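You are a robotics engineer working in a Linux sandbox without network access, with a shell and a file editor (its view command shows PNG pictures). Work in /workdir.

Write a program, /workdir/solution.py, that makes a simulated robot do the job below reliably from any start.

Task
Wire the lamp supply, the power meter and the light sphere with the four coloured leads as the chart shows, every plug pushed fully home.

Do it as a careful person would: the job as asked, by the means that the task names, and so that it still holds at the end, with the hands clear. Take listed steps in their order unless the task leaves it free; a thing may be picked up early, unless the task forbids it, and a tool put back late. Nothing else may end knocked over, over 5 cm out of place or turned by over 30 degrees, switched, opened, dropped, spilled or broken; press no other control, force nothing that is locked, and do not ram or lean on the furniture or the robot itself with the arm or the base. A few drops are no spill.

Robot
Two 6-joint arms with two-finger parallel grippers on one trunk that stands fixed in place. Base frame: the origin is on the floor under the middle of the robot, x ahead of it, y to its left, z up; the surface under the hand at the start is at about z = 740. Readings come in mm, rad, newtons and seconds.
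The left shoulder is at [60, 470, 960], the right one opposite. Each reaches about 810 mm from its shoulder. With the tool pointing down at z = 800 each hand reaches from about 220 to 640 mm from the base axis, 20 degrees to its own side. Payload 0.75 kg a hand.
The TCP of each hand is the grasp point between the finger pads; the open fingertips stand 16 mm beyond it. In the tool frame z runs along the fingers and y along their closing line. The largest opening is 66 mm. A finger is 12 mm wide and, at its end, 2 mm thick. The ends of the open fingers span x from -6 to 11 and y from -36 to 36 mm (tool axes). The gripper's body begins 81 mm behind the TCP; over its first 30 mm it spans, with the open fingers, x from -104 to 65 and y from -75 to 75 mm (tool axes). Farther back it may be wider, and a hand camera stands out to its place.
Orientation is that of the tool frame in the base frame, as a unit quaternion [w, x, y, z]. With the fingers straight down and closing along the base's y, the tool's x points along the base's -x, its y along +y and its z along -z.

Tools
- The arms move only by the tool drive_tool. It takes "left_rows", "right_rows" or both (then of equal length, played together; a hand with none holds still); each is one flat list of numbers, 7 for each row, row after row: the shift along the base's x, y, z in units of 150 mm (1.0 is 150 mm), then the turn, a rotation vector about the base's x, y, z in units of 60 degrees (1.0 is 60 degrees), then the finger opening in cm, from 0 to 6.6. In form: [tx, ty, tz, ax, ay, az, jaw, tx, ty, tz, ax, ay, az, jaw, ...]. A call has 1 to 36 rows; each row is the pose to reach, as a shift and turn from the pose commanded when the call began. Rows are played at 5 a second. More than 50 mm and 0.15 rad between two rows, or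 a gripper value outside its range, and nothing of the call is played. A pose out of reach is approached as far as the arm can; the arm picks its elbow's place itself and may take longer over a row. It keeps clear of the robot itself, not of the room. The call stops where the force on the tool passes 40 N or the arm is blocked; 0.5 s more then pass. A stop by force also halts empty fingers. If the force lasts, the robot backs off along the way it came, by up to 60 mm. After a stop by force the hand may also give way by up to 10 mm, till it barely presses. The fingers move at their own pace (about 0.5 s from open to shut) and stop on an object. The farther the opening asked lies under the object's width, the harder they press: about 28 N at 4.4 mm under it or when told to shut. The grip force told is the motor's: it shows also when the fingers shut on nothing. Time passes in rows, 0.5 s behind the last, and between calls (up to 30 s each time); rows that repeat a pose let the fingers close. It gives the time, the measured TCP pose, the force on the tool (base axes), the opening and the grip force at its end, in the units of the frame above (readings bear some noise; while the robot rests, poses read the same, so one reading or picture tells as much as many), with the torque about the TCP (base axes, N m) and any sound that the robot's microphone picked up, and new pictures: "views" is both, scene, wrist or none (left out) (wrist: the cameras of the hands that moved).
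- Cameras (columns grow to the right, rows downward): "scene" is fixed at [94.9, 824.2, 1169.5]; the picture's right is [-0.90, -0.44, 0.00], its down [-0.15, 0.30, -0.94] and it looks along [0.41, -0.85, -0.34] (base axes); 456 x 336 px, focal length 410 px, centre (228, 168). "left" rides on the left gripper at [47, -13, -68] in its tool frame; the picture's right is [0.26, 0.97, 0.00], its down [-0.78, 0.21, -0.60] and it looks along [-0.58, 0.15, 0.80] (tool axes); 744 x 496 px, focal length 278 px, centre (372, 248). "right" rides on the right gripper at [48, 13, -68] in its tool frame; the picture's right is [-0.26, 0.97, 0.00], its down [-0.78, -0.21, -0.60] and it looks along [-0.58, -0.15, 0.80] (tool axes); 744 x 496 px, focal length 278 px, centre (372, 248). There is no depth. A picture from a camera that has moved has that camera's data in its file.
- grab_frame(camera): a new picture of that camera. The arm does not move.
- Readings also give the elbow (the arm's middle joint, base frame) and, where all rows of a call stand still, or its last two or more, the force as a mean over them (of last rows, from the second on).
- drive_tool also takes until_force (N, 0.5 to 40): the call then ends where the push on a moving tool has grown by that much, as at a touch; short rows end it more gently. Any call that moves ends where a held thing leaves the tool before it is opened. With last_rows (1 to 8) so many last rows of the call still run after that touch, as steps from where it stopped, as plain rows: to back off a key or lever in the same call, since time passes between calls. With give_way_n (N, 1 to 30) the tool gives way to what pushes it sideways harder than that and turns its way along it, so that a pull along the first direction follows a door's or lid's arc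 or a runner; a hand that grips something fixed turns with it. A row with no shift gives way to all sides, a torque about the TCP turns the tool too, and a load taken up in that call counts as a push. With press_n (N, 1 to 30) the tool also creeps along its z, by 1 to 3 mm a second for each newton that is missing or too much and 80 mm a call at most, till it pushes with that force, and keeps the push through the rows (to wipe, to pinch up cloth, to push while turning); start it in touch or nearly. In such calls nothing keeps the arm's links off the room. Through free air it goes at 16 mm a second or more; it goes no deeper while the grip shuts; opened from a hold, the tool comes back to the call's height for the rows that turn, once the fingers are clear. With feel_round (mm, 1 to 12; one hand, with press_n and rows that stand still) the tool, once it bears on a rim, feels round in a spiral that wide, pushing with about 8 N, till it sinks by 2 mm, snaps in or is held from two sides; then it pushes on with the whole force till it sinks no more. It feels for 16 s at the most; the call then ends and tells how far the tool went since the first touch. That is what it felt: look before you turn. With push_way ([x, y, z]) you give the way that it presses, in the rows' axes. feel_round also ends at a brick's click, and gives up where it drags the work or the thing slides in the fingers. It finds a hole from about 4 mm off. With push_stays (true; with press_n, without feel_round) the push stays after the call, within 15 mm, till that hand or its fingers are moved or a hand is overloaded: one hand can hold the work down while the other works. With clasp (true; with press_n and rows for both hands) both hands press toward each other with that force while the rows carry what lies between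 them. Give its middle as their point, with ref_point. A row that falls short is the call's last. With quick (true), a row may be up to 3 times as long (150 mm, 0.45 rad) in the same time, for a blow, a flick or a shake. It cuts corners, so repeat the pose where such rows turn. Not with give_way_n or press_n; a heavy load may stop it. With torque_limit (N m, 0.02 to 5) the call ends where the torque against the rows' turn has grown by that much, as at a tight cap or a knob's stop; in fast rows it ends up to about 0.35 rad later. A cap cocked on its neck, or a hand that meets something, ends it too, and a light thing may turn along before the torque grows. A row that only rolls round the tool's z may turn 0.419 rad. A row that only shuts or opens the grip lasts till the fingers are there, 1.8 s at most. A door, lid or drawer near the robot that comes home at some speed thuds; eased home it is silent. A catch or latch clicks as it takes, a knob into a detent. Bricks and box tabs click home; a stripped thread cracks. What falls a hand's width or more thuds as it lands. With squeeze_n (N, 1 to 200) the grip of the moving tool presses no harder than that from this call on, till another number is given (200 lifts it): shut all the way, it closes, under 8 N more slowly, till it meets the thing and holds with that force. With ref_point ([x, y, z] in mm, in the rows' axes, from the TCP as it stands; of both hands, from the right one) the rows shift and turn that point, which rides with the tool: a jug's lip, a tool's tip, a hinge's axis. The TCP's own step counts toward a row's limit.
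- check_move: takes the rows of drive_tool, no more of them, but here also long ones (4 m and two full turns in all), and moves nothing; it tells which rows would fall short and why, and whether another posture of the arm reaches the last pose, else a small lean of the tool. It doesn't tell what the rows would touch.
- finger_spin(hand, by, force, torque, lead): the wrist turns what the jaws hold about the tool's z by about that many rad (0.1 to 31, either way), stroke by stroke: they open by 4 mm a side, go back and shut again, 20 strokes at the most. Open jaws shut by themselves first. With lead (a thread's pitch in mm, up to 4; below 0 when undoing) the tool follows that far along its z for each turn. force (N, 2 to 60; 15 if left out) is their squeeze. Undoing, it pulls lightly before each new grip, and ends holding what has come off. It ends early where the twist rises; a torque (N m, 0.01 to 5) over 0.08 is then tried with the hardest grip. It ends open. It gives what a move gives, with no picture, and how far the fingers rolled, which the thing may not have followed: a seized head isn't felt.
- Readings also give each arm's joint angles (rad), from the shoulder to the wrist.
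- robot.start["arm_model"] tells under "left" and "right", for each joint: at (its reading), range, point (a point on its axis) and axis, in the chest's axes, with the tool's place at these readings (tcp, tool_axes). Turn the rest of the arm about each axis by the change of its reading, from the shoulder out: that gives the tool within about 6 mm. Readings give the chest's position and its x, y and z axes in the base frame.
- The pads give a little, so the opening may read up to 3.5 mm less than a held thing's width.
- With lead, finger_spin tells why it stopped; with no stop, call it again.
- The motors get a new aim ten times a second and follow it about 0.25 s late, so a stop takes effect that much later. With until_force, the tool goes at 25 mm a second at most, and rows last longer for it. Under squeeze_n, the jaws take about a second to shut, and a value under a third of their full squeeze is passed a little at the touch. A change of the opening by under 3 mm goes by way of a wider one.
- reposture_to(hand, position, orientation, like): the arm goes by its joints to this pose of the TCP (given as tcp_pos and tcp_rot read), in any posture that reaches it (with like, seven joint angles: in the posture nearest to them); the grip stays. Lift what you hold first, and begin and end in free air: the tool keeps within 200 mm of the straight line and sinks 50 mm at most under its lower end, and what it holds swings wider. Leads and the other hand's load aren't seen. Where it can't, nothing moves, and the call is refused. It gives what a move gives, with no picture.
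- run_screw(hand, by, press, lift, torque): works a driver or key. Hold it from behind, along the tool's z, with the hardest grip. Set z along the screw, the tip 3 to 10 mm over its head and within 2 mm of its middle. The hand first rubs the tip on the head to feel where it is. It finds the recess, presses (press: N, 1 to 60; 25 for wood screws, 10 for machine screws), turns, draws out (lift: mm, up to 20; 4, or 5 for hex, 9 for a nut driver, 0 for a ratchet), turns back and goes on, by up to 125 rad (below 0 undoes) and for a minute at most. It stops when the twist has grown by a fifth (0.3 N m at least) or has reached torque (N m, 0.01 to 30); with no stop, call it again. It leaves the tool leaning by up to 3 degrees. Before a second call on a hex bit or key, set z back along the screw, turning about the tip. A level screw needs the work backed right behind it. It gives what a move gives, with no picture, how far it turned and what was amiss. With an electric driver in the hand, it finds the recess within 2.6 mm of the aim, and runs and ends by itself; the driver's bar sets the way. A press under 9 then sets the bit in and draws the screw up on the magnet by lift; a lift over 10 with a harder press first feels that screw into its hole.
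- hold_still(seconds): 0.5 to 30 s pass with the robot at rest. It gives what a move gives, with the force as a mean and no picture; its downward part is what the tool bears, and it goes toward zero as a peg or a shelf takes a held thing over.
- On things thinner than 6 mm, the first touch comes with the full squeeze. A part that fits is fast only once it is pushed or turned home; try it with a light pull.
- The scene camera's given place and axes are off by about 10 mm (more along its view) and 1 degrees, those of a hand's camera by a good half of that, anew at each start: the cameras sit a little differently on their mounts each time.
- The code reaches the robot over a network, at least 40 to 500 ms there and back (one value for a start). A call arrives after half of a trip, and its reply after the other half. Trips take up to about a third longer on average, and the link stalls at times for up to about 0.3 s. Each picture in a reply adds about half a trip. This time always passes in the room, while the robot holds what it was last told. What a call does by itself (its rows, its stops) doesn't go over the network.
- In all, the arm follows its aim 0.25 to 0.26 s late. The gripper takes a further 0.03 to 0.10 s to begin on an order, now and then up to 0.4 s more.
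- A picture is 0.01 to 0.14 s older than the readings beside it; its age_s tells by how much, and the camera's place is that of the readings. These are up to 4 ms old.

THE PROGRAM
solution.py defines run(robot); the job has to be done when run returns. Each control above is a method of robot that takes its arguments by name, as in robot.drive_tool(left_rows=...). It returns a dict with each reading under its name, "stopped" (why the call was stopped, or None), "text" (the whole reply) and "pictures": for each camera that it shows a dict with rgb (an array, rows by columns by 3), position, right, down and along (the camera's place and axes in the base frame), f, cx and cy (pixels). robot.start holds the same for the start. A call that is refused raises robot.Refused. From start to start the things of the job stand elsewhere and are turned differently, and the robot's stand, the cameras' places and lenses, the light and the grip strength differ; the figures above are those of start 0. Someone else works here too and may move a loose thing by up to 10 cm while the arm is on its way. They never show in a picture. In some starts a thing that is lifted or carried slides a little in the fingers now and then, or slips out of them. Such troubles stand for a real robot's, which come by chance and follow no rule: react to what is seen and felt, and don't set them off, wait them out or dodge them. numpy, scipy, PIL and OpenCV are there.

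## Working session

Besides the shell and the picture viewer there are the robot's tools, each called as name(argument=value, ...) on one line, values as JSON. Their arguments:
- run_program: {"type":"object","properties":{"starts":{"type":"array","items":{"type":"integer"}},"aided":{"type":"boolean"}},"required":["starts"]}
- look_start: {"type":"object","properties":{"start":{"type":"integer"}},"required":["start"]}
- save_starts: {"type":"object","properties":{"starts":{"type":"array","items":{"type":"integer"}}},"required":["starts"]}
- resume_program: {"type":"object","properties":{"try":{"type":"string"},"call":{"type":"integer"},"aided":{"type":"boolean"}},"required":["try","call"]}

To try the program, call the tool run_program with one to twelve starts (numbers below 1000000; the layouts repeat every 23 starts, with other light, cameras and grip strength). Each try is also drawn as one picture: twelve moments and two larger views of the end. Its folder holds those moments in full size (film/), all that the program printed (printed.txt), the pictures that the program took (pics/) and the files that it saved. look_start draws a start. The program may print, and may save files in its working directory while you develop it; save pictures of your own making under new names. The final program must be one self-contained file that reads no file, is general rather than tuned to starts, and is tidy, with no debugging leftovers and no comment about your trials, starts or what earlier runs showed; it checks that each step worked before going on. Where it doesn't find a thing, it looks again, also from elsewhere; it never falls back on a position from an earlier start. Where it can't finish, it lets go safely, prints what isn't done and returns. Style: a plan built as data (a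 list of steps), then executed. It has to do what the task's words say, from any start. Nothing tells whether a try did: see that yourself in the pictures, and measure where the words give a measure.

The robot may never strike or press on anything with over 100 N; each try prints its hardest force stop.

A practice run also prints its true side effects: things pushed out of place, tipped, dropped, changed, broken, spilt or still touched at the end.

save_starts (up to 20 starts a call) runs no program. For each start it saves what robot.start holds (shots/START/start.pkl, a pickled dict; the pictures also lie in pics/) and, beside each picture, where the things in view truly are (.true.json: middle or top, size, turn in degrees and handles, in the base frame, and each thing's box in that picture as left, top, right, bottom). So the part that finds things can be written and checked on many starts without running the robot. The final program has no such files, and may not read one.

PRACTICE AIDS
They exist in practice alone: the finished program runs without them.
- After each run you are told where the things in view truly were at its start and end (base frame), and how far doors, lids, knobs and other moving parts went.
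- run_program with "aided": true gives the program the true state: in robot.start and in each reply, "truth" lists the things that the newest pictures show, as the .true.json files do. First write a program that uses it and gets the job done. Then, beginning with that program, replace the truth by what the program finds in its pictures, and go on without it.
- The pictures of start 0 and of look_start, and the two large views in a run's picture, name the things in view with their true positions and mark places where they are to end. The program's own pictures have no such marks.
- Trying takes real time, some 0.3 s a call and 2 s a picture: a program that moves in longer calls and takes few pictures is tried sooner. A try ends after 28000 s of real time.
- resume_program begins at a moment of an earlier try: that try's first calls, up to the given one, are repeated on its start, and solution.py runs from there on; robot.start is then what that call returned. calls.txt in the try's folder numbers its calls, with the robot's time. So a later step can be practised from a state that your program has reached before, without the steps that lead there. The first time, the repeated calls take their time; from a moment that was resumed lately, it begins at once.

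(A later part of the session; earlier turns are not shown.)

View /workdir/tmp/m.png

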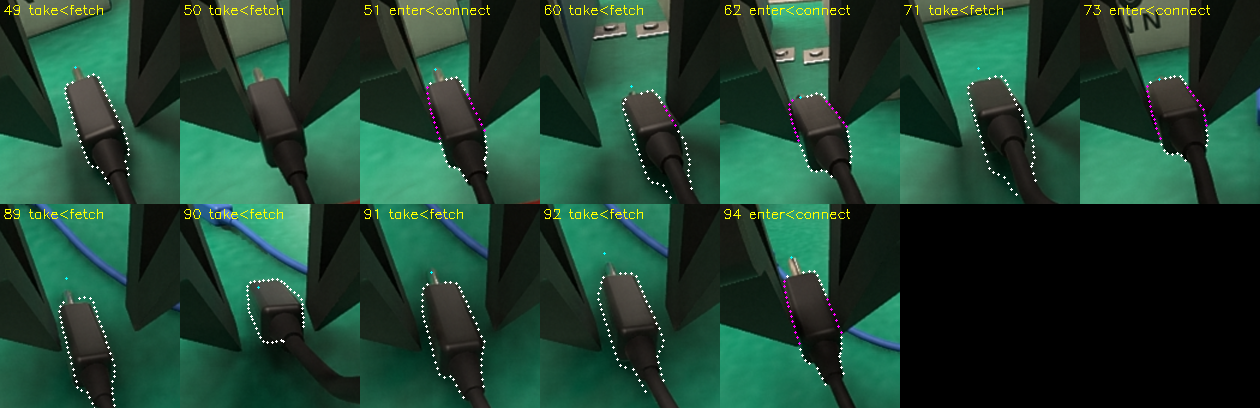

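```bash
cd /workdir && ls && wc -l src/*.py && cat src/a_geometry.py src/b_pictures.py
```

```text
__pycache__
an1.py
an2.py
an3.py
an4.py
ba.py
build.sh
dev1.py
dev2.py
dev3.py
dev4.py
devbody.py
devhead.py
devpick.py
devpress.py
ed.py
fing.py
fing2.py
geo.py
kin.py
layouts.py
lg.sh
lib.py
lifts.py
montage.py
pics
plugm.py
pushes.py
runs
sfm.py
shots
show.py
solution.py
src
src_009
src_010
src_012
src_014
src_017
src_018
start0
t1.py
t10.py
t11.py
t12.py
t13.py
t14.py
t15.py
t16.py
t17.py
t18.py
t19.py
t2.py
t20.py
t3.py
t4.py
t5.py
t6.py
t7.py
t8.py
t9.py
t_all.py
t_cal.py
t_dim.py
t_first.py
t_held.py
t_mask.py
t_plug.py
tmp
tr.sh
tset.py
undefined.py
vv.py
xlib.py
  195 src/a_geometry.py
  356 src/b_pictures.py
  355 src/c_plugs.py
  204 src/d_arm.py
  171 src/e_planning.py
  591 src/f_job.py
   63 src/g_main.py
 1935 total
"""Wire the lamp supply, the power meter and the light sphere with four leads.

Work is done in the bench frame (mm): the front panels lie in x = 0 and face -x, y runs to the left along the
row of sockets with 0 in the middle of the meter, and z = 0 is the table top.
"""
import functools
import itertools
from dataclasses import dataclass

import cv2
import numpy as np
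from scipy.optimize import least_squares
from scipy.spatial.transform import Rotation

HANDS = ("left", "right")
TABLE_HEIGHT = 740.0
TABLE_EDGE = 200.0
# The root of the fingers has to stay beyond this x or above this z of the base frame.
STAND_ZONE = (243.0, 850.0)

# The instruments: sockets from left to right, with their distance from the middle of the meter.
SOCKETS = ("supply L", "supply N", "meter IN L", "meter IN N", "meter OUT L", "meter OUT N", "sphere L", "sphere N")
SOCKET_Y = np.array([265.0, 215.0, 85.0, 35.0, -35.0, -85.0, -225.0, -275.0])
SOCKET_Z = 45.0
PANEL_FOOT = 2.5
RING_RADIUS = 8.0
# Their three cases, the supply's knob and the mounting lugs, each as two opposite corners of a box.
CASES = np.array([[(0, 171, 0), (180, 309, 84)], [(0, -120, 0), (160, 120, 84)], [(0, -329, 0), (275, -171, 84)],
                  [(45, 213, 0), (120, 267, 104)], [(72, 145, 0), (104, 335, 8)], [(64, -146, 0), (96, 146, 8)],
                  [(122, -355, 0), (154, -145, 8)]], float)
SPHERE_CENTRE, SPHERE_RADIUS = np.array([142.0, -250.0, 200.0]), 104.0

# The chart: each lead and its two sockets, the left one first.
WIRING = {"red": ("supply L", "meter IN L"), "black": ("supply N", "meter IN N"),
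          "yellow": ("meter OUT L", "sphere L"), "blue": ("meter OUT N", "sphere N")}
LEAD_SOCKETS = {colour: [SOCKETS.index(name) for name in names] for colour, names in WIRING.items()}
SOCKET_COLOUR = {socket: colour for colour, sockets in LEAD_SOCKETS.items() for socket in sockets}

# A plug's frame sits in the middle of its body, with x toward the pin.
BODY_HALF = np.array([16.0, 6.5, 6.5])
PIN_LENGTH = 17.0
PIN_TIP = BODY_HALF[0] + PIN_LENGTH
PIN_RADIUS = 2.0
RELIEF_END = -26.0
CABLE_RADIUS = 2.2
CABLE_LENGTH = 325.0

OPEN = 66.0
PAD_MIDDLE = (3.4, 0, 12)
FINGERTIP = (8.3, 0, 16)
FINGERS_DOWN = np.diag([-1.0, 1.0, -1.0])


class Trouble(Exception):
    """A step did not work out."""


class Snag(Trouble):
    """A hand, or the plug in it, is caught by something."""


class Bump(Snag):
    """A hand was stopped by force."""


# ---------------------------------------------------------------- geometry

def rot(vector):
    return cv2.Rodrigues(np.asarray(vector, float))[0]


def rot_vector(matrix):
    return Rotation.from_matrix(matrix).as_rotvec()


def frame(position=(0, 0, 0), axes=np.eye(3)):
    pose = np.eye(4)
    pose[:3, :3], pose[:3, 3] = axes, position
    return pose


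def nudge(six):
    """The pose made of a shift and a rotation vector."""
    return frame(six[:3], rot(six[3:]))


def inverse(pose):
    return frame(-pose[:3, 3] @ pose[:3, :3], pose[:3, :3].T)


def carry(pose, points):
    return np.asarray(points, float) @ pose[:3, :3].T + pose[:3, 3]


def difference(pose, other):
    """Shift and rotation vector that lead from pose to other, in the axes of pose."""
    step = inverse(pose) @ other
    return np.r_[step[:3, 3], rot_vector(step[:3, :3])]


def turned(yaw=0.0, pitch=0.0, roll=0.0):
    """Axes turned by yaw about z, rolled about their x and then pitched nose up (degrees)."""
    return Rotation.from_euler("ZXY", [yaw, roll, -pitch], degrees=True).as_matrix()


def heading(pose):
    return np.degrees(np.arctan2(pose[1, 0], pose[0, 0]))


def shifted(pose, shift):
    return frame(shift) @ pose


def level(pose):
    return frame(pose[:3, 3], turned(heading(pose)))


def pitch_of(pose):
    return np.degrees(np.arcsin(pose[2, 0]))


def apart(pose, other):
    return np.linalg.norm(pose[:3, 3] - other[:3, 3])


def blend(pose, other, share):
    return pose @ nudge(difference(pose, other) * share)


def unit(vectors):
    return vectors / (np.linalg.norm(vectors, axis=-1, keepdims=True) + 1e-12)


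class Chain:
    """Kinematics of one arm in the base frame, from the model that the robot tells."""
    MOVING = [0, 1, 3, 4, 5, 6]

    def __init__(self, start, hand):
        model = start["arm_model"][hand]
        chest = np.array(start["chest position"])
        self.rest = np.array(model["at"])[self.MOVING]
        self.limits = np.array(model["range"])[self.MOVING]
        self.points = np.array(model["point"])[self.MOVING] + chest
        self.axes = unit(np.array(model["axis"])[self.MOVING])
        self.tool = frame(model["tcp"] + chest, Rotation.from_matrix(np.transpose(model["tool_axes"])).as_matrix())

    def links(self, angles):
        poses = [np.eye(4)]
        for axis, point, angle in zip(self.axes, self.points, angles - self.rest):
            turn = rot(axis * angle)
            poses.append(poses[-1] @ frame(point - turn @ point, turn))
        return poses

    def forward(self, angles):
        return self.links(angles)[-1] @ self.tool

    def jacobian(self, angles):
        links = np.array(self.links(angles))
        pose = links[-1] @ self.tool
        axes = np.einsum("nij,nj->ni", links[:-1, :3, :3], self.axes)
        points = np.einsum("nij,nj->ni", links[:-1, :3, :3], self.points) + links[:-1, :3, 3]
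        return pose, np.vstack([np.cross(axes, pose[:3, 3] - points).T, axes.T])

    def sharpen(self, angles, pose):
        """The joint readings, made more exact by the tool pose that was read with them."""
        angles = np.array(angles, float)[self.MOVING]
        found, jacobian = self.jacobian(angles)
        weight = np.array([1, 1, 1, 300, 300, 300])
        miss = np.r_[pose[:3, 3] - found[:3, 3], rot_vector(pose[:3, :3] @ found[:3, :3].T)]
        rows = np.vstack([jacobian * weight[:, None], 20 * np.eye(6)])
        return angles + np.linalg.lstsq(rows, np.r_[miss * weight, np.zeros(6)], rcond=None)[0]

    def solve(self, goal, angles, margin=0.02):
        """Joint angles near the given ones that reach the goal, or None."""
        angles = np.array(angles, float)
        for _ in range(25):
            pose, jacobian = self.jacobian(angles)
            miss = np.r_[goal[:3, 3] - pose[:3, 3], rot_vector(goal[:3, :3] @ pose[:3, :3].T)]
            step = np.linalg.lstsq(jacobian, miss, rcond=None)[0]
            size = np.abs(step).max()
            angles += step * min(1.0, 0.4 / (size + 1e-12))
            if size < 1e-4:
                inside = (angles > self.limits[:, 0] + margin) & (angles < self.limits[:, 1] - margin)
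                return angles if inside.all() and np.linalg.norm(miss[:3]) < 1 else None
        return None

    def reach(self, position, angles):
        """These joint angles, with shoulder and elbow changed so that the tool comes to a position."""
        angles = np.array(angles, float)
        for _ in range(5):
            pose, jacobian = self.jacobian(angles)
            angles[:3] += np.linalg.lstsq(jacobian[:3, :3], position - pose[:3, 3], rcond=None)[0]
        return angles


# ---------------------------------------------------------------- pictures

def sample(image, pixels):
    """Bilinear values of an image at (..., 2) pixel positions."""
    flat = np.asarray(pixels, np.float32).reshape(-1, 2)
    count = len(flat)
    grid = np.zeros((count // 1000 + 1, 1000, 2), np.float32)
    grid.reshape(-1, 2)[:count] = flat
    values = cv2.remap(image, grid, None, cv2.INTER_LINEAR, borderMode=cv2.BORDER_REPLICATE)
    return values.reshape((-1,) + image.shape[2:])[:count].reshape(np.shape(pixels)[:-1] + image.shape[2:])


def contrast_image(rgb, colour):
    """An image that rises from a plug of this colour to whatever lies round it."""
    if colour == "black":
        return 14 * (2 * np.sqrt(rgb[..., 1] + 5) - np.sqrt(rgb[..., 0] + 5))
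    return rgb ** 2 / 255 @ np.float32({"red": (-1, 1, 0), "yellow": (-1, 0, 1), "blue": (0, 1, -1)}[colour])


def colour_masks(rgb):
    """For each colour of lead, how much each pixel looks like it (0 to 1)."""
    red, green, blue = np.moveaxis(cv2.GaussianBlur(rgb, (0, 0), 0.6), -1, 0)

    def over(a, b, low, high):
        return np.clip(((a - b) / (a + b + 30) - low) / (high - low), 0, 1)

    masks = {"yellow": over(np.minimum(red, green), blue, 0.06, 0.16) * over(2 * green, red + blue, 0.0, 0.03),
             "blue": over(blue, np.maximum(red, green), 0.02, 0.10) * over(blue, red, 0.08, 0.16)}
    masks["red"] = over(red, green, 0.06, 0.16) * (1 - masks["yellow"])
    level = cv2.GaussianBlur(contrast_image(rgb, "black"), (0, 0), 0.7)
    around = cv2.blur(cv2.morphologyEx(cv2.blur(level, (5, 5)), cv2.MORPH_CLOSE, np.ones((61, 61))), (9, 9))
    darker = 1 - level / np.maximum(around, 150) + 0.12 * (1 - over(green, red, 0.03, 0.12))
    coloured = cv2.dilate(sum(masks.values()), np.ones((3, 3)))
    masks["black"] = np.clip((darker - 0.2) / 0.14, 0, 1) * np.clip(1 - 2 * coloured, 0, 1)
    return masks


def finger_solids(opening):
    """Convex pieces that cover both fingers, in the tool frame."""
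    sections = [(16, -1.5, 8.3, 0, 2), (-24, -16, 16.8, 4, 19.5), (-36, -20, 21, 5, 33), (-60, -26, 24, 6, 36),
                (-90, -26, 26, 3, 40)]
    rings = [[(x, y + opening / 2, z) for x in (front, back) for y in (inner, outer)]
             for z, front, back, inner, outer in sections]
    return [np.array(a + b) * [1, side, 1] for a, b in zip(rings, rings[1:]) for side in (1, -1)]


class View:
    """A picture of a hand camera, with the arm's joint angles and the camera's pose in the bench frame."""

    def __init__(self, picture, angles, opening):
        self.rgb = np.asarray(picture["rgb"], np.float32)
        self.focal = picture["f"]
        self.centre = np.array([picture["cx"], picture["cy"]]) - 0.5
        self.angles, self.opening = angles, opening
        self.tool = self.camera = self.clear = None

    def settle(self, tool, mount):
        """Set the camera's pose, and mark as clear what the fingers do not cover."""
        self.tool, self.camera = tool, tool @ mount
        covered = np.zeros(self.rgb.shape[:2], np.uint8)
        for solid in finger_solids(self.opening):
            self.paint(covered, carry(tool, solid))
        covered[[0, -1]] = covered[:, [0, -1]] = 1
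        self.clear = 1 - cv2.dilate(covered, np.ones((3, 3))).astype(np.float32)

    def masks(self):
        return colour_masks(self.rgb)

    @property
    def eye(self):
        return self.camera[:3, 3]

    def project(self, points):
        local = (np.asarray(points, float) - self.eye) @ self.camera[:3, :3]
        return local[..., :2] / np.maximum(local[..., 2:], 2.0) * self.focal + self.centre

    def rays(self, pixels):
        flat = (np.asarray(pixels, float) - self.centre) / self.focal
        return np.concatenate([flat, np.ones_like(flat[..., :1])], -1) @ self.camera[:3, :3].T

    def hit(self, pixels, axis, level):
        """Where the rays through these pixels meet the plane on which that coordinate has this level."""
        rays = self.rays(pixels)
        return self.eye + rays * ((level - self.eye[axis]) / rays[..., axis])[..., None]

    def sees(self, pixels):
        return sample(self.clear, pixels) > 0.99

    def paint(self, mask, points):
        outline = cv2.convexHull(np.round(self.project(points) * 8).astype(np.int32))
        cv2.fillConvexPoly(mask, outline, 1, shift=3)


def find_edges(image, pixels, normals, reach, step=0.25):
    """Along each normal, the offset of the steepest rise of the image, and the values before and after it."""
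    offsets = np.arange(-reach - 2.5, reach + 2.6, step)
    profile = sample(image, pixels[:, None] + normals[:, None] * offsets[:, None])
    profile = cv2.GaussianBlur(profile, (13, 1), 0.5 / step)
    near, far = round(1 / step), round(2.5 / step)
    inner = np.arange(far, len(offsets) - far)
    best = inner[(profile[:, inner + near] - profile[:, inner - near]).argmax(1)]
    rows = np.arange(len(pixels))
    return offsets[best], profile[rows, best - far], profile[rows, best + far]


def fit_mount(views, told):
    """The camera's pose on the hand, from the outline of the open fingers."""
    half = np.mean([view.opening for view in views]) / 2
    focal, centre = views[0].focal, views[0].centre
    image = np.mean([view.rgb[..., 1] for view in views], 0)
    lines = np.array([[(-1.5, 0, 16), (-16, 4, -24)], [(-1.5, 0, 16), (8.3, 0, 16.1)],
                      [(8.3, 1.9, 16.1), (14.3, 15.1, -14)]]) + [0, half, 0]
    lines = np.concatenate([lines, lines * [1, -1, 1]])
    share = np.linspace(0.12, 0.88, 12)[:, None]
    points = np.concatenate([a + share * (b - a) for a, b in lines])
    along = np.repeat(lines[:, 1] - lines[:, 0], len(share), 0)
    inside = np.sign(points[:, 1:2]) * [0, half + 2, 0] + [3, 0, 0]

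    def mount(error):
        return frame(told[:3, 3] + error[:3], rot(error[3:]) @ told[:3, :3])

    def project(error, where):
        local = carry(inverse(mount(error)), where)
        return local[..., :2] / local[..., 2:] * focal + centre

    def outline(error):
        pixels = project(error, points)
        normals = unit(project(error, points + 0.01 * along) - pixels)[:, ::-1] * [1, -1]
        return pixels, normals * np.sign(((pixels - project(error, inside)) * normals).sum(1, keepdims=True))

    error = np.zeros(6)
    normals = outline(error)[1]
    shifts = np.array(list(itertools.product(range(-18, 19, 2), range(-14, 15, 2), range(-22, 23, 2))), float)
    trials, flattened = project(error, points - shifts[:, None]), np.clip(image, 50, 110)
    contrast = sum(sample(flattened, trials + k * normals) - sample(flattened, trials - k * normals) for k in (3, 8))
    error[:3] = shifts[contrast.mean(1).argmax()]
    for reach in (10, 5, 3):
        pixels, normals = outline(error)
        offset, before, after = find_edges(image, pixels, normals, reach)
        edge, good = pixels + normals * offset[:, None], after - before > 15
        error = least_squares(lambda e: np.r_[((project(e, points) - edge) * normals).sum(1) * good,
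                                              e / [8, 8, 8, 0.004, 0.004, 0.004]],
                              error, loss="soft_l1", x_scale="jac").x
    return mount(error)


# ---------------------------------------------------------------- sockets

SPOKES = np.array([(0, np.cos(turn), np.sin(turn)) for turn in np.linspace(0, 2 * np.pi, 48, endpoint=False)])


@dataclass
class Ring:
    pixel: np.ndarray
    point: np.ndarray
    red: bool
    share: float


def fit_ring(view, guess, reach=2.5, hidden=None, roundness=0.35):
    """The socket ring near a guessed point; its distance follows from its size. None if there is no ring."""
    centre, radius = np.array(guess, float), RING_RADIUS
    green = view.rgb[..., 1] ** 2
    for span in (reach, 1.2):
        pixels = view.project(centre + radius * SPOKES)
        outward = view.project(centre + (radius + 1) * SPOKES) - pixels
        scale = np.linalg.norm(outward, axis=1).mean()
        if not 0.3 < scale < 8:
            return None
        offset, before, after = find_edges(green, pixels, unit(outward), max(span * scale, 1.5))
        edge = pixels + unit(outward) * offset[:, None]
        good = view.sees(edge) & (before < 0.56 * after)
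        if hidden is not None:
            good &= sample(hidden, edge) == 0
        rim = view.hit(edge, 0, centre[0])[:, 1:]
        for tolerance in (2.0, 1.0, 0.5, 0.3, 0.3):
            if good.sum() < 12:
                return None
            miss = np.linalg.norm(rim - centre[1:], axis=1) - radius
            weight = good / (1 + (miss / tolerance) ** 2)
            rows = np.vstack([np.c_[unit(rim - centre[1:]), np.ones(len(rim))] * weight[:, None], [0, 0, 0.5]])
            step = np.linalg.lstsq(rows, np.r_[miss * weight, 0.5 * (RING_RADIUS - radius)], rcond=None)[0]
            centre[1:] += step[:2]
            radius += step[2]
        if not 4 < radius < 14:
            return None
    good &= np.abs(miss) < max(roundness, 0.6 / scale)
    if good.sum() < 12:
        return None
    face = np.median(sample(view.rgb, view.project(centre + 0.6 * radius * SPOKES[good])), 0)
    around = np.median(sample(view.rgb, view.project(centre + 1.3 * radius * SPOKES[good])), 0)
    if face[1] > 0.7 * around[1]:
        return None
    tint = face / (around + 1)
    return Ring(view.project(centre), view.eye + (centre - view.eye) * RING_RADIUS / radius,
                tint[0] > 1.6 * tint[1] and tint[0] > 0.5, good.mean())


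def find_rings(view):
    """All whole socket rings in a picture."""
    green = view.rgb[..., 1].astype(np.uint8)
    background = cv2.morphologyEx(cv2.blur(green, (3, 3)), cv2.MORPH_CLOSE, np.ones((61, 61)))
    rings = []
    for level in (0.55, 0.7):
        dark = (green < level * background).astype(np.uint8)
        for outline in cv2.findContours(dark, cv2.RETR_LIST, cv2.CHAIN_APPROX_NONE)[0]:
            area = -cv2.contourArea(outline, True)
            if not 40 < area < 4000 or area < 0.88 * cv2.contourArea(cv2.convexHull(outline)):
                continue
            pixel = outline[:, 0].mean(0)
            if view.rays(pixel)[0] < 0.3 or any(np.linalg.norm(pixel - ring.pixel) < 4 for ring in rings):
                continue
            shape = view.hit(outline[:, 0], 0, view.eye[0] + 100) - view.eye
            size = np.sqrt(cv2.contourArea(shape[:, 1:].astype(np.float32)) * (1 + len(outline) / 2 / area) / np.pi)
            ring = fit_ring(view, view.eye + shape.mean(0) * RING_RADIUS / size, roundness=1.0)
            if ring and ring.share > 0.8:
                distance = np.linalg.norm(ring.point - view.eye)
                hole = sample(view.rgb, ring.pixel)[1] < 0.7 * sample(background, ring.pixel)
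                if hole and abs(ring.point[2] - SOCKET_Z) < 20 + 0.12 * distance:
                    rings.append(ring)
    return rings


def row_misfit(view, rings, indices):
    """How badly these rings fit these sockets of a straight row that may stand anywhere."""
    rows, wanted = [], []
    for ring, index in zip(rings, indices):
        ray = ring.point - view.eye
        along = np.outer(unit(ray), unit(ray))
        weight = ((np.eye(3) - along) / 0.001 + along / 0.08) / np.linalg.norm(ray)
        rows.append(np.hstack([weight, weight * SOCKET_Y[index]]))
        wanted.append(weight @ ray)
    line, misfit = np.linalg.lstsq(np.vstack(rows), np.concatenate(wanted), rcond=None)[:2]
    return misfit.sum() + ((np.linalg.norm(line[3:]) - 1) / 0.06) ** 2


def name_rings(view, rings):
    """Tell the sockets by their spacing alone: {socket index: ring}, empty if that is not clear."""
    rings = sorted(rings, key=lambda ring: -np.arctan2(*(ring.point - view.eye)[1::-1]))
    for count in range(min(len(rings), len(SOCKETS)), 3, -1):
        readings = [(row_misfit(view, some, indices), dict(zip(indices, some)))
                    for some in itertools.combinations(rings, count)
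                    for indices in itertools.combinations(range(len(SOCKETS)), count)
                    if all(ring.red == (index % 2 == 0) for ring, index in zip(some, indices))]
        readings = sorted(readings, key=lambda reading: reading[0]) + [(np.inf, {})] * 2
        if readings[0][0] < 5 * count and readings[1][0] > readings[0][0] + 8:
            return readings[0][1]
    return {}


def socket_point(index):
    return np.array([0.0, SOCKET_Y[index], SOCKET_Z])


def match_rings(view, rings, within):
    """Tell the sockets by where they are expected: {socket index: ring}."""
    found = {}
    for ring in rings:
        places = np.array([socket_point(k) for k in range(len(SOCKETS))]) - view.eye
        misses = np.linalg.norm(np.cross(places, unit(view.rays(ring.pixel))), axis=1)
        index = min(range(0 if ring.red else 1, len(SOCKETS), 2), key=lambda k: misses[k])
        size = np.linalg.norm(ring.point - view.eye) / np.linalg.norm(places[index])
        if misses[index] < within and abs(size - 1) < 0.2:
            found[index] = ring
    return found


def greenness(rgb):
    return (rgb[..., 1] - rgb[..., 0]) / (rgb[..., 1] + rgb[..., 0] + 20)


def find_panel_foot(view, indices):
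    """Pixels of the line in which the panels meet the table, under the given sockets."""
    points = np.array([[0, SOCKET_Y[k] + aside, PANEL_FOOT] for k in indices for aside in (-16, -6, 6, 16)], float)
    pixels = view.project(points)
    down = view.project(points - [0, 0, 1]) - pixels
    offset, before, after = find_edges(-view.rgb[..., 0], pixels, unit(down), 4 * np.linalg.norm(down, axis=1).mean())
    edge = pixels + unit(down) * offset[:, None]
    above, below = edge - 3 * unit(down), edge + 3 * unit(down)
    good = view.sees(above) & view.sees(below)
    return edge[good & (greenness(sample(view.rgb, below)) > greenness(sample(view.rgb, above)) + 0.15)]


class Calibration:
    """What turns one arm's joint readings into true poses in the bench frame.

    Its values: the base in the bench frame (x, y, z, yaw), five joint offsets and the hand's own small offset.
    """
    SPREAD = np.array([300, 300, 10, 0.3, 0.008, 0.008, 0.05, 0.03, 0.04, 1.5, 1.5, 1.5, 0.004, 0.004, 0.004])
    PLAY = np.array([0.002, 0.0012, 0.0012, 0.0012, 0.0015, 0.0015])

    def __init__(self, chain, mount):
        self.chain, self.mount = chain, mount
        self.restart()

    def restart(self, base=None):
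        """Forget all sightings. Without a better guess the bench is taken to stand half a metre ahead."""
        self.prior = np.r_[(-500.0, 0.0) if base is None else base, -TABLE_HEIGHT, np.zeros(12)]
        self.values = self.prior.copy()
        self.sightings = []

    def base(self, values=None):
        values = self.values if values is None else values
        return frame(values[:3], rot([0, 0, values[3]]))

    def table_edge(self):
        return self.values[0] + TABLE_EDGE

    def tool(self, angles, values=None):
        values = self.values if values is None else values
        return self.base(values) @ self.chain.forward(angles + np.r_[0, values[4:9]]) @ nudge(values[9:])

    def angles(self, tool, near, margin=0.02):
        """The joint readings at which the tool truly has this pose, or None if it is out of reach."""
        offsets = np.r_[0, self.values[4:9]]
        found = self.chain.solve(inverse(self.base()) @ tool @ inverse(nudge(self.values[9:])), near + offsets, margin)
        return None if found is None else found - offsets

    def place(self, view):
        view.settle(self.tool(view.angles), self.mount)

    def misses(self, sighting, values, play=0.0):
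        view, rings, foot = sighting
        view.camera = self.tool(view.angles + play, values) @ self.mount
        points = np.array([socket_point(k) for k in rings])
        across = view.project(points) - [pixel for pixel, _ in rings.values()]
        size = np.linalg.norm(points - view.eye, axis=1) / [distance for _, distance in rings.values()] - 1
        off_line = unit(view.rays(foot)) @ unit(np.cross(view.eye - [0, 0, PANEL_FOOT], [0, 1, 0])) * view.focal
        return np.r_[across.ravel() / 0.3, size / 0.12, off_line / 0.8]

    def add(self, view, rings):
        rings = {k: (ring.pixel, np.linalg.norm(ring.point - view.eye)) for k, ring in rings.items()}
        self.sightings.append((view, rings, np.zeros((0, 2))))
        self.refit()
        self.sightings[-1] = (view, rings, find_panel_foot(view, rings))
        return self.refit()

    def refit(self):
        """Fit all sightings, allowing for some play of the joints in each. Gives the misfit that remains."""
        whiteners = []
        for sighting in self.sightings:
            rest = self.misses(sighting, self.values)
            play = np.array([self.misses(sighting, self.values, step) - rest for step in np.diag(self.PLAY)])
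            variance, ways = np.linalg.eigh(np.eye(len(rest)) + play.T @ play)
            whiteners.append(ways / np.sqrt(variance) @ ways.T)

        def residuals(values):
            return np.concatenate([w @ self.misses(s, values) for w, s in zip(whiteners, self.sightings)]
                                  + [(values - self.prior) / self.SPREAD])

        fit = least_squares(residuals, self.values, x_scale="jac", loss="soft_l1", f_scale=2.0, ftol=1e-4, max_nfev=30)
        self.values = fit.x
        return np.sqrt(np.mean(residuals(fit.x) ** 2))
```

```bash
cd /workdir && cat src/c_plugs.py
```

```text
# ---------------------------------------------------------------- plugs

def rod(*stations):
    """Points round the x axis, at (x, radius) stations."""
    turn = np.linspace(0, 2 * np.pi, 16, endpoint=False)
    return np.array([(x, radius * np.cos(a), radius * np.sin(a)) for x, radius in stations for a in turn])


BEVEL = 2.2
BODY = np.array([np.multiply(side, BODY_HALF - BEVEL + BEVEL * unit(np.array(way, float)))
                 for side in itertools.product((1, -1), repeat=3)
                 for way in itertools.product((0, 1), repeat=3) if any(way)])
RELIEF = rod((-BODY_HALF[0], 4.5), (RELIEF_END, 3.0))
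PIN = rod((BODY_HALF[0], PIN_RADIUS), (PIN_TIP - 1.5, PIN_RADIUS), (PIN_TIP, 1.0))
CABLE_STUB = rod((RELIEF_END, CABLE_RADIUS), (RELIEF_END - 12, CABLE_RADIUS + 1))


def plug_in(socket, depth, roll=0.0):
    """The pose of a plug whose pin is this deep in a socket (below 0: in front of it)."""
    return frame(socket_point(socket) + [depth - PIN_TIP, 0, 0], turned(0, 0, roll))


def hull_of(view, pose, solid):
    pixels = view.project(carry(pose, solid))
    order = cv2.convexHull(pixels.astype(np.float32), returnPoints=False)[:, 0]
    sides = np.roll(pixels[order], -1, 0) - pixels[order]
    return solid[order], pixels[order], sides


def plug_outline(view, pose, counts=(44, 20)):
    """Points of a plug that make its outline in this view (plug frame), and the outward normals there (pixels)."""
    hulls = [hull_of(view, pose, solid) for solid in (BODY, RELIEF, PIN, CABLE_STUB)]
    outline = []
    for part, count in enumerate(counts):
        corners, _, sides = hulls[part]
        ends = np.r_[0, np.cumsum(np.linalg.norm(sides, axis=1))]
        at = np.interp((np.arange(count) + 0.5) / count * ends[-1], ends, np.arange(len(ends)))
        side, share = at.astype(int) % len(corners), (at % 1)[:, None]
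        points = corners[side] * (1 - share) + np.roll(corners, -1, 0)[side] * share
        normals = unit(sides[side])[:, ::-1] * [1, -1]
        beside = view.project(carry(pose, points)) + normals
        free = np.ones(count, bool)
        for other, (_, pixels, edges) in enumerate(hulls):
            if other != part:
                free &= ((beside[:, None] - pixels) * unit(edges)[:, ::-1] * [1, -1]).sum(2).max(1) > 0.7
        outline.append((points[free], normals[free]))
    return [np.concatenate(column) for column in zip(*outline)]


class PlugSearch:
    """Lays the shape of a plug of one colour on a picture."""
    BLEED = 0.35

    def __init__(self, view, colour, sight, unknown=0.5):
        self.view, self.mask = view, view.masks[colour]
        self.contrast = contrast_image(view.rgb, colour)
        self.other_leads = np.max([mask for other, mask in view.masks.items() if other != colour], 0)
        self.evidence = np.maximum(self.mask * sight, unknown * np.maximum(1 - sight, self.other_leads))

    def outline(self, pose):
        points, normals = plug_outline(self.view, pose)
        scale = self.view.focal / np.linalg.norm(pose[:3, 3] - self.view.eye)
        return points, self.view.project(carry(pose, points)), normals, scale

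    def in_sight(self, pixels, normals):
        """Which points of an outline are hidden neither by a finger nor by another lead."""
        return (self.view.sees(pixels + 2 * normals) & self.view.sees(pixels - normals)
                & (sample(self.other_leads, pixels - 2 * normals) < 0.5))

    def colour_at(self, points):
        return sample(self.evidence, self.view.project(points))

    def filled(self, pose):
        """How much a plug's back shows its colour."""
        return self.colour_at(carry(pose, [(x, y, 3) for x in range(-24, 13, 3) for y in (-2, 2)])).mean()

    def colour_match(self, pose):
        """The share of the outline in sight that has the colour inside and not outside, and the share in sight."""
        _, pixels, normals, scale = self.outline(pose)
        gap = max(2.2, 1.5 * scale) * normals
        seen = self.in_sight(pixels, gap / 2)
        fits = sample(self.mask, pixels - gap) - sample(self.mask, pixels + gap) > 0.35
        return (fits & seen).sum() / max(seen.sum(), 1), seen.mean()

    def edge_match(self, pose):
        """The share of the outline in sight that lies on an edge of the picture."""
        _, pixels, normals, _ = self.outline(pose)
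        offset, before, after = find_edges(self.contrast, pixels, normals, 3)
        seen = self.in_sight(pixels, normals)
        return (seen & (np.abs(offset + self.BLEED) < 1.2) & (after - before > 10)).sum() / max(seen.sum(), 12)

    def slide(self, pose, steps):
        """Of the given small steps from a pose, the one that best lays the outline round the colour."""
        points, _, normals, scale = self.outline(pose)
        pixels = self.view.project(np.einsum("nij,kj->nki", pose[:3] @ steps, np.c_[points, np.ones(len(points))]))
        gaps = [gap * max(1.2, scale) * normals for gap in (1, 2.2)]
        contrast = sum(sample(self.evidence, pixels - gap) - sample(self.evidence, pixels + gap) for gap in gaps)
        return pose @ steps[contrast.mean(1).argmax()]

    def fit(self, pose, spread):
        """Lay the outline on the picture's edges. The spread is how far the plug may leave the given pose."""
        error = np.zeros(6)
        for reach in (2.0, 1.2, 1.0):
            points, pixels, normals, scale = self.outline(pose @ nudge(error))
            offset, before, after = find_edges(self.contrast, pixels, normals, max(reach * scale, 1.5))
            good = self.in_sight(pixels + normals * offset[:, None], normals) & (after - before > 10)
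            weight = good / 0.7 / np.sqrt(1 + (offset / max(0.4 * reach * scale, 0.7)) ** 4)
            slopes = [((self.view.project(carry(pose @ nudge(error + step), points)) - pixels) * normals).sum(1) / 1e-4
                      for step in np.eye(6) * 1e-4]
            rows = np.vstack([np.diag(1 / np.array(spread)), np.transpose(slopes) * weight[:, None]])
            error += np.linalg.lstsq(rows, np.r_[-error / spread, (offset + self.BLEED) * weight], rcond=None)[0]
        return pose @ nudge(error)


class LooseSearch(PlugSearch):
    """Finds plugs that lie on the table or across another lead."""
    BLEED = 0.45
    # How a plug may rest: the height of its middle, and its pitch.
    RESTS = [(6.5, 0), (9, -8), (10, 10), (12, -14), (14, 0), (15, 20), (18, -26), (21, 0), (21, 32)]
    STEPS = np.array([frame((x, y, 0), turned(yaw)) for x in range(-14, 15, 2) for y in range(-4, 5)
                      for yaw in range(-12, 13, 4)])
    SPREAD = (6, 6, 1.0, 0.15, 0.04, 0.3)
    TRIALS = np.array([frame(axes=turned(yaw)) @ frame((x, y, 0)) for yaw in range(0, 360, 10)
                       for x in range(-12, 13, 3) for y in (-4, -2, 0, 2, 4)])
    INSIDE = [*itertools.product((-13, -6, 0, 6, 10, 13), (-4.5, 4.5)), *itertools.product(range(-45, -17, 4), [0])]
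    OUTSIDE = [*itertools.product(range(-12, 13, 8), (-11, 11)), *itertools.product((19, 23), (-5, 5)),
               *itertools.product((-20, -25), (-8, 8)), *itertools.product((36, 40, 44), [0])]

    def __init__(self, view, colour, sight):
        super().__init__(view, colour, sight, unknown=0.3)

    def locate(self, guess):
        """The pose of the plug near a guess. Only from nearby can it be told how the plug rests."""
        starts = [guess]
        if np.linalg.norm(guess[:3, 3] - self.view.eye) < 190:
            middle = self.view.project(guess[:3, 3])
            starts += [frame(self.view.hit(middle, 2, height), turned(heading(guess), pitch) @ turned(roll=roll))
                       for roll in (0, -30, 30) for height, pitch in self.RESTS]
        best = (-np.inf, guess)
        for start in starts:
            pose = self.fit(self.slide(start, self.STEPS), self.SPREAD)
            match, seen = self.colour_match(pose)
            raised = max(0, abs(pose[2, 3] - BODY_HALF[2]) - 1.5) + max(0, abs(pitch_of(pose)) - 3) / 3
            score = (match + self.edge_match(pose)) / 2 - 0.3 * (1 - seen) - min(raised / 40, 0.08)
            best = max(best, (score, pose), key=lambda entry: entry[0])
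            if best[0] > 0.9:
                break
        return best[1]

    def track(self, guess):
        """The pose of a plug that is still about where it was, or None."""
        pose = self.locate(guess)
        match, seen = self.colour_match(pose)
        return pose if match + self.edge_match(pose) > 1.25 and seen > 0.4 else None

    def cable_share(self, pose, side):
        """How much cable leaves the plug's rear (side -1) or lies before its pin (side 1)."""
        fan = [[(side * x, slope * (x - 27), 0) for x in range(36, 52, 3)] for slope in np.linspace(-0.5, 0.5, 11)]
        return self.colour_at(carry(level(pose), fan)).mean(1).max()

    def thick_spots(self):
        """Places on the table where the colour is wider than a cable."""
        across = np.arange(-400.0, 400) + self.view.eye[1]
        grid = np.stack(np.meshgrid(np.arange(-380.0, 120), across, [BODY_HALF[2]], indexing="ij"), -1)[:, :, 0]
        flat = (self.colour_at(grid) > 0.5).astype(np.uint8)
        depth = cv2.GaussianBlur(cv2.distanceTransform(flat, cv2.DIST_L2, 5), (0, 0), 2.5)
        peaks = (depth == cv2.dilate(depth, np.ones((15, 15)))) & (depth > 3.8) & (depth < 18)
        return [spot for spot in grid[peaks] if unit(self.view.eye - spot)[2] > 0.35 and abs(spot[1]) < 600]

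    def find_all(self):
        """[(trust, pose)] of the plugs in the picture, no two of them in one place."""
        inside, outside = (np.einsum("nij,kj->nki", self.TRIALS[:, :3], [(x, y, 0, 1) for x, y in points])
                           for points in (self.INSIDE, self.OUTSIDE))
        found, kept = [], []
        for spot in self.thick_spots():
            around = np.minimum(*(self.colour_at(spot + outside + [0, 0, z]) for z in (-5, 5)))
            scores = self.colour_at(spot + inside).mean(1) - around.mean(1)
            backward = self.TRIALS[:, :3, 0] @ self.TRIALS[scores.argmax(), :3, 0] < 0
            for best in (scores.argmax(), (scores * backward).argmax()):
                if scores[best] > max(0.55, scores.max() - 0.2):
                    pose = self.locate(shifted(self.TRIALS[best], spot))
                    found.append((self.trust(pose), pose))
        for trust, pose in sorted(found, key=lambda entry: -entry[0]):
            if trust and all(np.linalg.norm(difference(other, pose)[:3] * [0.5, 1.2, 0.5]) > 14 for _, other in kept):
                kept.append((trust, pose))
        return kept

    def trust(self, pose):
        match, seen = self.colour_match(pose)
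        tail = self.cable_share(pose, -1) - self.cable_share(pose, 1)
        whole = seen > 0.7 and self.view.sees(self.view.project(carry(pose, np.r_[BODY, CABLE_STUB]))).all()
        return match * (0.8 + 0.2 * tail) * (1 if whole and tail > 0 else 0.6) * (match > 0.55 and seen > 0.55)

    def covered(self, pose, rear, front):
        """Whether another lead passes over this stretch of a plug's axis."""
        spine = [(x, 0, np.interp(x, (-60, RELIEF_END, -BODY_HALF[0]), (-3, 0, 3))) for x in range(rear, front)]
        return np.convolve(self.hidden_by_lead(carry(pose, spine)), np.ones(3) / 3).max() > 0.6

    def hidden_by_lead(self, points):
        return sample(self.other_leads * self.view.clear * (1 - self.mask), self.view.project(points))

    def trace_cable(self, plug):
        """[(cost, pose)] of places to take the cable behind a plug, each with the pose of a plug lying there.

        Good ones have nothing beside them, and lie behind any lead that passes over the cable near the plug.
        """
        pose = shifted(level(plug), (0, 0, BODY_HALF[2] - 1.5 - plug[2, 3])) @ frame((RELIEF_END, 0, 0))
        ahead = np.array(list(itertools.product(range(-16, 0, 2), (-1.5, 0, 1.5), [-1])))
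        along = [(x, 0, -1) for x in range(-8, 9, 2)]
        beside = list(itertools.product(range(-14, 15, 2), (-15, -12, -9, -6, 6, 9, 12, 15), [-1]))
        spots = []
        for count in range(16):
            turn = max(range(-24, 25, 3),
                       key=lambda yaw: self.colour_at(carry(pose, ahead @ turned(yaw).T)).mean() - abs(yaw) / 500)
            pose = pose @ frame(axes=turned(turn)) @ frame((-8, 0, 0))
            if count < 8 and self.hidden_by_lead(carry(pose, along)).mean() > 0.15:
                spots = [(max(cost, 6), spot) for cost, spot in spots]
            cable = sample(self.mask * self.view.clear, self.view.project(carry(pose, along))).mean()
            crowd = sample(np.maximum(self.mask, self.other_leads), self.view.project(carry(pose, beside))).mean()
            spots.append((10 * (1 - cable) + 40 * crowd + count / 12, pose))
        return spots


def table_in_sight(view, boxes):
    """1 where neither a finger nor one of the boxes hides the table."""
    covered = np.zeros(view.clear.shape, np.uint8)
    for low, high in boxes:
        corners = np.array(list(itertools.product(*np.linspace(low, high, 6).T)))
        corners = corners[(corners - view.eye) @ view.camera[:3, 2] > 10]
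        if len(corners):
            view.paint(covered, corners)
    return view.clear * (1 - covered)


HELD_SPREAD = (2, 0.6, 2, 0.02, 0.05, 0.02)
HELD_STEPS = np.array([frame((x, 0, z), turned(0, pitch)) for x in range(-12, 13, 2) for z in range(-6, 7)
                       for pitch in range(-30, 31, 5)])


def find_held_plug(view, colour, expected):
    """The pose of the plug between the fingers, also if it has slid; None if it is not there."""
    search = PlugSearch(view, colour, view.clear)
    squared = view.tool @ between_pads(inverse(view.tool) @ expected)
    poses = [search.fit(pose, HELD_SPREAD) for pose in (expected, search.slide(squared, HELD_STEPS))]
    best = max(poses, key=lambda pose: search.edge_match(pose) + search.filled(pose) + 0.12 * (pose is poses[0]))
    return best if search.edge_match(best) > max(0.45, 1.15 - search.filled(best)) else None


class SeatedSearch(PlugSearch):
    """Leaves out the front edge of a plug, which merges with the ring of its socket."""
    SPREAD = (3, 2, 1, 0.2, 0.02, 0.02)
    STEPS = np.array([frame((x, y, 0)) for x in range(-14, 4) for y in range(-3, 4)])

    def outline(self, pose):
        points, pixels, normals, scale = super().outline(pose)
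        rear = points[:, 0] < BODY_HALF[0] - 3
        return points[rear], pixels[rear], normals[rear], scale


def find_seated_plug(view, colour, socket):
    """The pose of the plug of this colour in a socket; None if there is none."""
    search = SeatedSearch(view, colour, view.clear)
    pose = max((search.fit(search.slide(plug_in(socket, PIN_LENGTH, roll), search.STEPS), search.SPREAD)
                for roll in (-30, 0, 30)), key=search.edge_match)
    sure = search.edge_match(pose) > 0.6 and search.filled(pose) > 0.6
    panel = np.median(np.r_[0, view.hit(find_panel_foot(view, [socket]), 2, PANEL_FOOT)[:, 0]])
    return shifted(pose, (-0.75 * panel, 0, 0)) if sure and 4 < pin_tip(pose)[0] < PIN_LENGTH + 3.5 else None


def pin_tip(plug):
    return carry(plug, (PIN_TIP, 0, 0))


def resting(plug):
    """A loose plug's pose without its roll, and without the scatter of the fit if it lies flat."""
    if plug[2, 3] > BODY_HALF[2] + 3 or abs(pitch_of(plug)) > 6:
        return frame(plug[:3, 3], turned(heading(plug), pitch_of(plug)))
    return shifted(level(plug), (0, 0, 0.6 * (BODY_HALF[2] - plug[2, 3])))


def between_pads(held):
    """A plug's pose in the tool frame, once the closing pads have centred and squared it."""
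    along, across = unit(held[:3, 0] * [1, 0, 1]), np.array([0, -np.sign(held[0, 0]), 0])
    return frame(held[:3, 3] * [1, 0, 1], np.transpose([along, across, np.cross(along, across)]))


def plug_cover(view, plug):
    """1 where a plug covers the picture."""
    cover = np.zeros(view.clear.shape, np.uint8)
    for solid in (BODY, RELIEF, PIN):
        view.paint(cover, carry(plug, solid))
    return cv2.dilate(cover, np.ones((5, 5)))


def free_spot(view, colour, plug):
    """Where along a lying plug's body the fingertips meet the least of other leads."""
    leads = (sum(view.masks.values()) - view.masks[colour] * plug_cover(view, plug)) * view.clear
    tips = np.array(list(itertools.product(range(-8, 9, 2), range(-14, 15, 2), (-3, 5))), float)
    return min(np.arange(-9.0, 4), key=lambda along: abs(along + 3) / 300
               + sample(leads, view.project(carry(resting(plug), tips + [along, 0, 0]))).mean())


def solid_mask(view, colour, width):
    """1 where a colour shows at least this many pixels wide."""
    mask = (view.masks[colour] * view.clear > 0.45).astype(np.uint8)
    return cv2.morphologyEx(mask, cv2.MORPH_OPEN, np.ones((width, width)))


def leads_over(view, colour, plug, table_edge=None):
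    """For each other lead, the area (mm²) that each pixel shows of it on the back of a held plug.

    Given the edge of the table, the space round the plug's front counts too, as far as the table lies behind it.
    """
    zone = np.zeros(view.clear.shape, np.uint8)
    if table_edge is not None:
        view.paint(zone, carry(plug, list(itertools.product((-10, 28), (-9, 9), (2, 18)))))
        zone[zone > 0] = view.hit(np.argwhere(zone)[:, ::-1], 2, 0)[:, 0] > table_edge + 10
    view.paint(zone, carry(plug, list(itertools.product((-10, 14), (-5, 5), (2, 6)))))
    area = (np.linalg.norm(plug[:3, 3] - view.eye) / view.focal) ** 2
    return np.dstack([solid_mask(view, other, 6) * zone * area for other in WIRING if other != colour])


def upper_lead(view, colours, point):
    """Of two leads that cross near a point, the one that the picture shows unbroken; None if that is not clear."""
    masks = [solid_mask(view, colour, 3) for colour in colours]
    meeting = np.min([cv2.dilate(mask, np.ones((11, 11))) for mask in masks], 0)
    _, zones, _, middles = cv2.connectedComponentsWithStats(cv2.dilate(meeting, np.ones((21, 21))))
    near = [k for k in range(1, len(middles)) if np.linalg.norm(view.hit(middles[k], 2, 0) - point) < 70]

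    def cuts(colour, mask):
        """Black is too like the shadows to be judged, so the other lead decides."""
        areas = [cv2.connectedComponentsWithStats(mask * (zones == k))[2][1:, cv2.CC_STAT_AREA] for k in near]
        return 0.5 if colour == "black" else any((pieces > 35).sum() > 1 for pieces in areas)

    first, second = map(cuts, colours, masks)
    return colours[int(first > second)] if near and first != second else None


def best_peek(view, held, tool, hole):
    """The small step aside from a pose that lets the camera best see a socket past the fingers and the held plug."""
    free = view.clear * (1 - plug_cover(view, view.tool @ held))

    def shown(aside):
        ring = carry(view.tool @ inverse(shifted(tool, aside)), hole + (RING_RADIUS + 2) * SPOKES)
        return sample(free, view.project(ring)).mean() - np.linalg.norm(aside) / 50

    return np.array(max(itertools.product([0], range(-16, 17, 2), range(-16, 1, 2)), key=shown), float)


def find_hole(view, expected, plug, reach):
    """The middle of the socket in front of a held plug; the expected place if too little of its ring shows."""
    ring = fit_ring(view, expected, reach, plug_cover(view, plug))
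    return view.hit(ring.pixel, 0, 0.0) if ring and ring.share > 0.35 else expected
```

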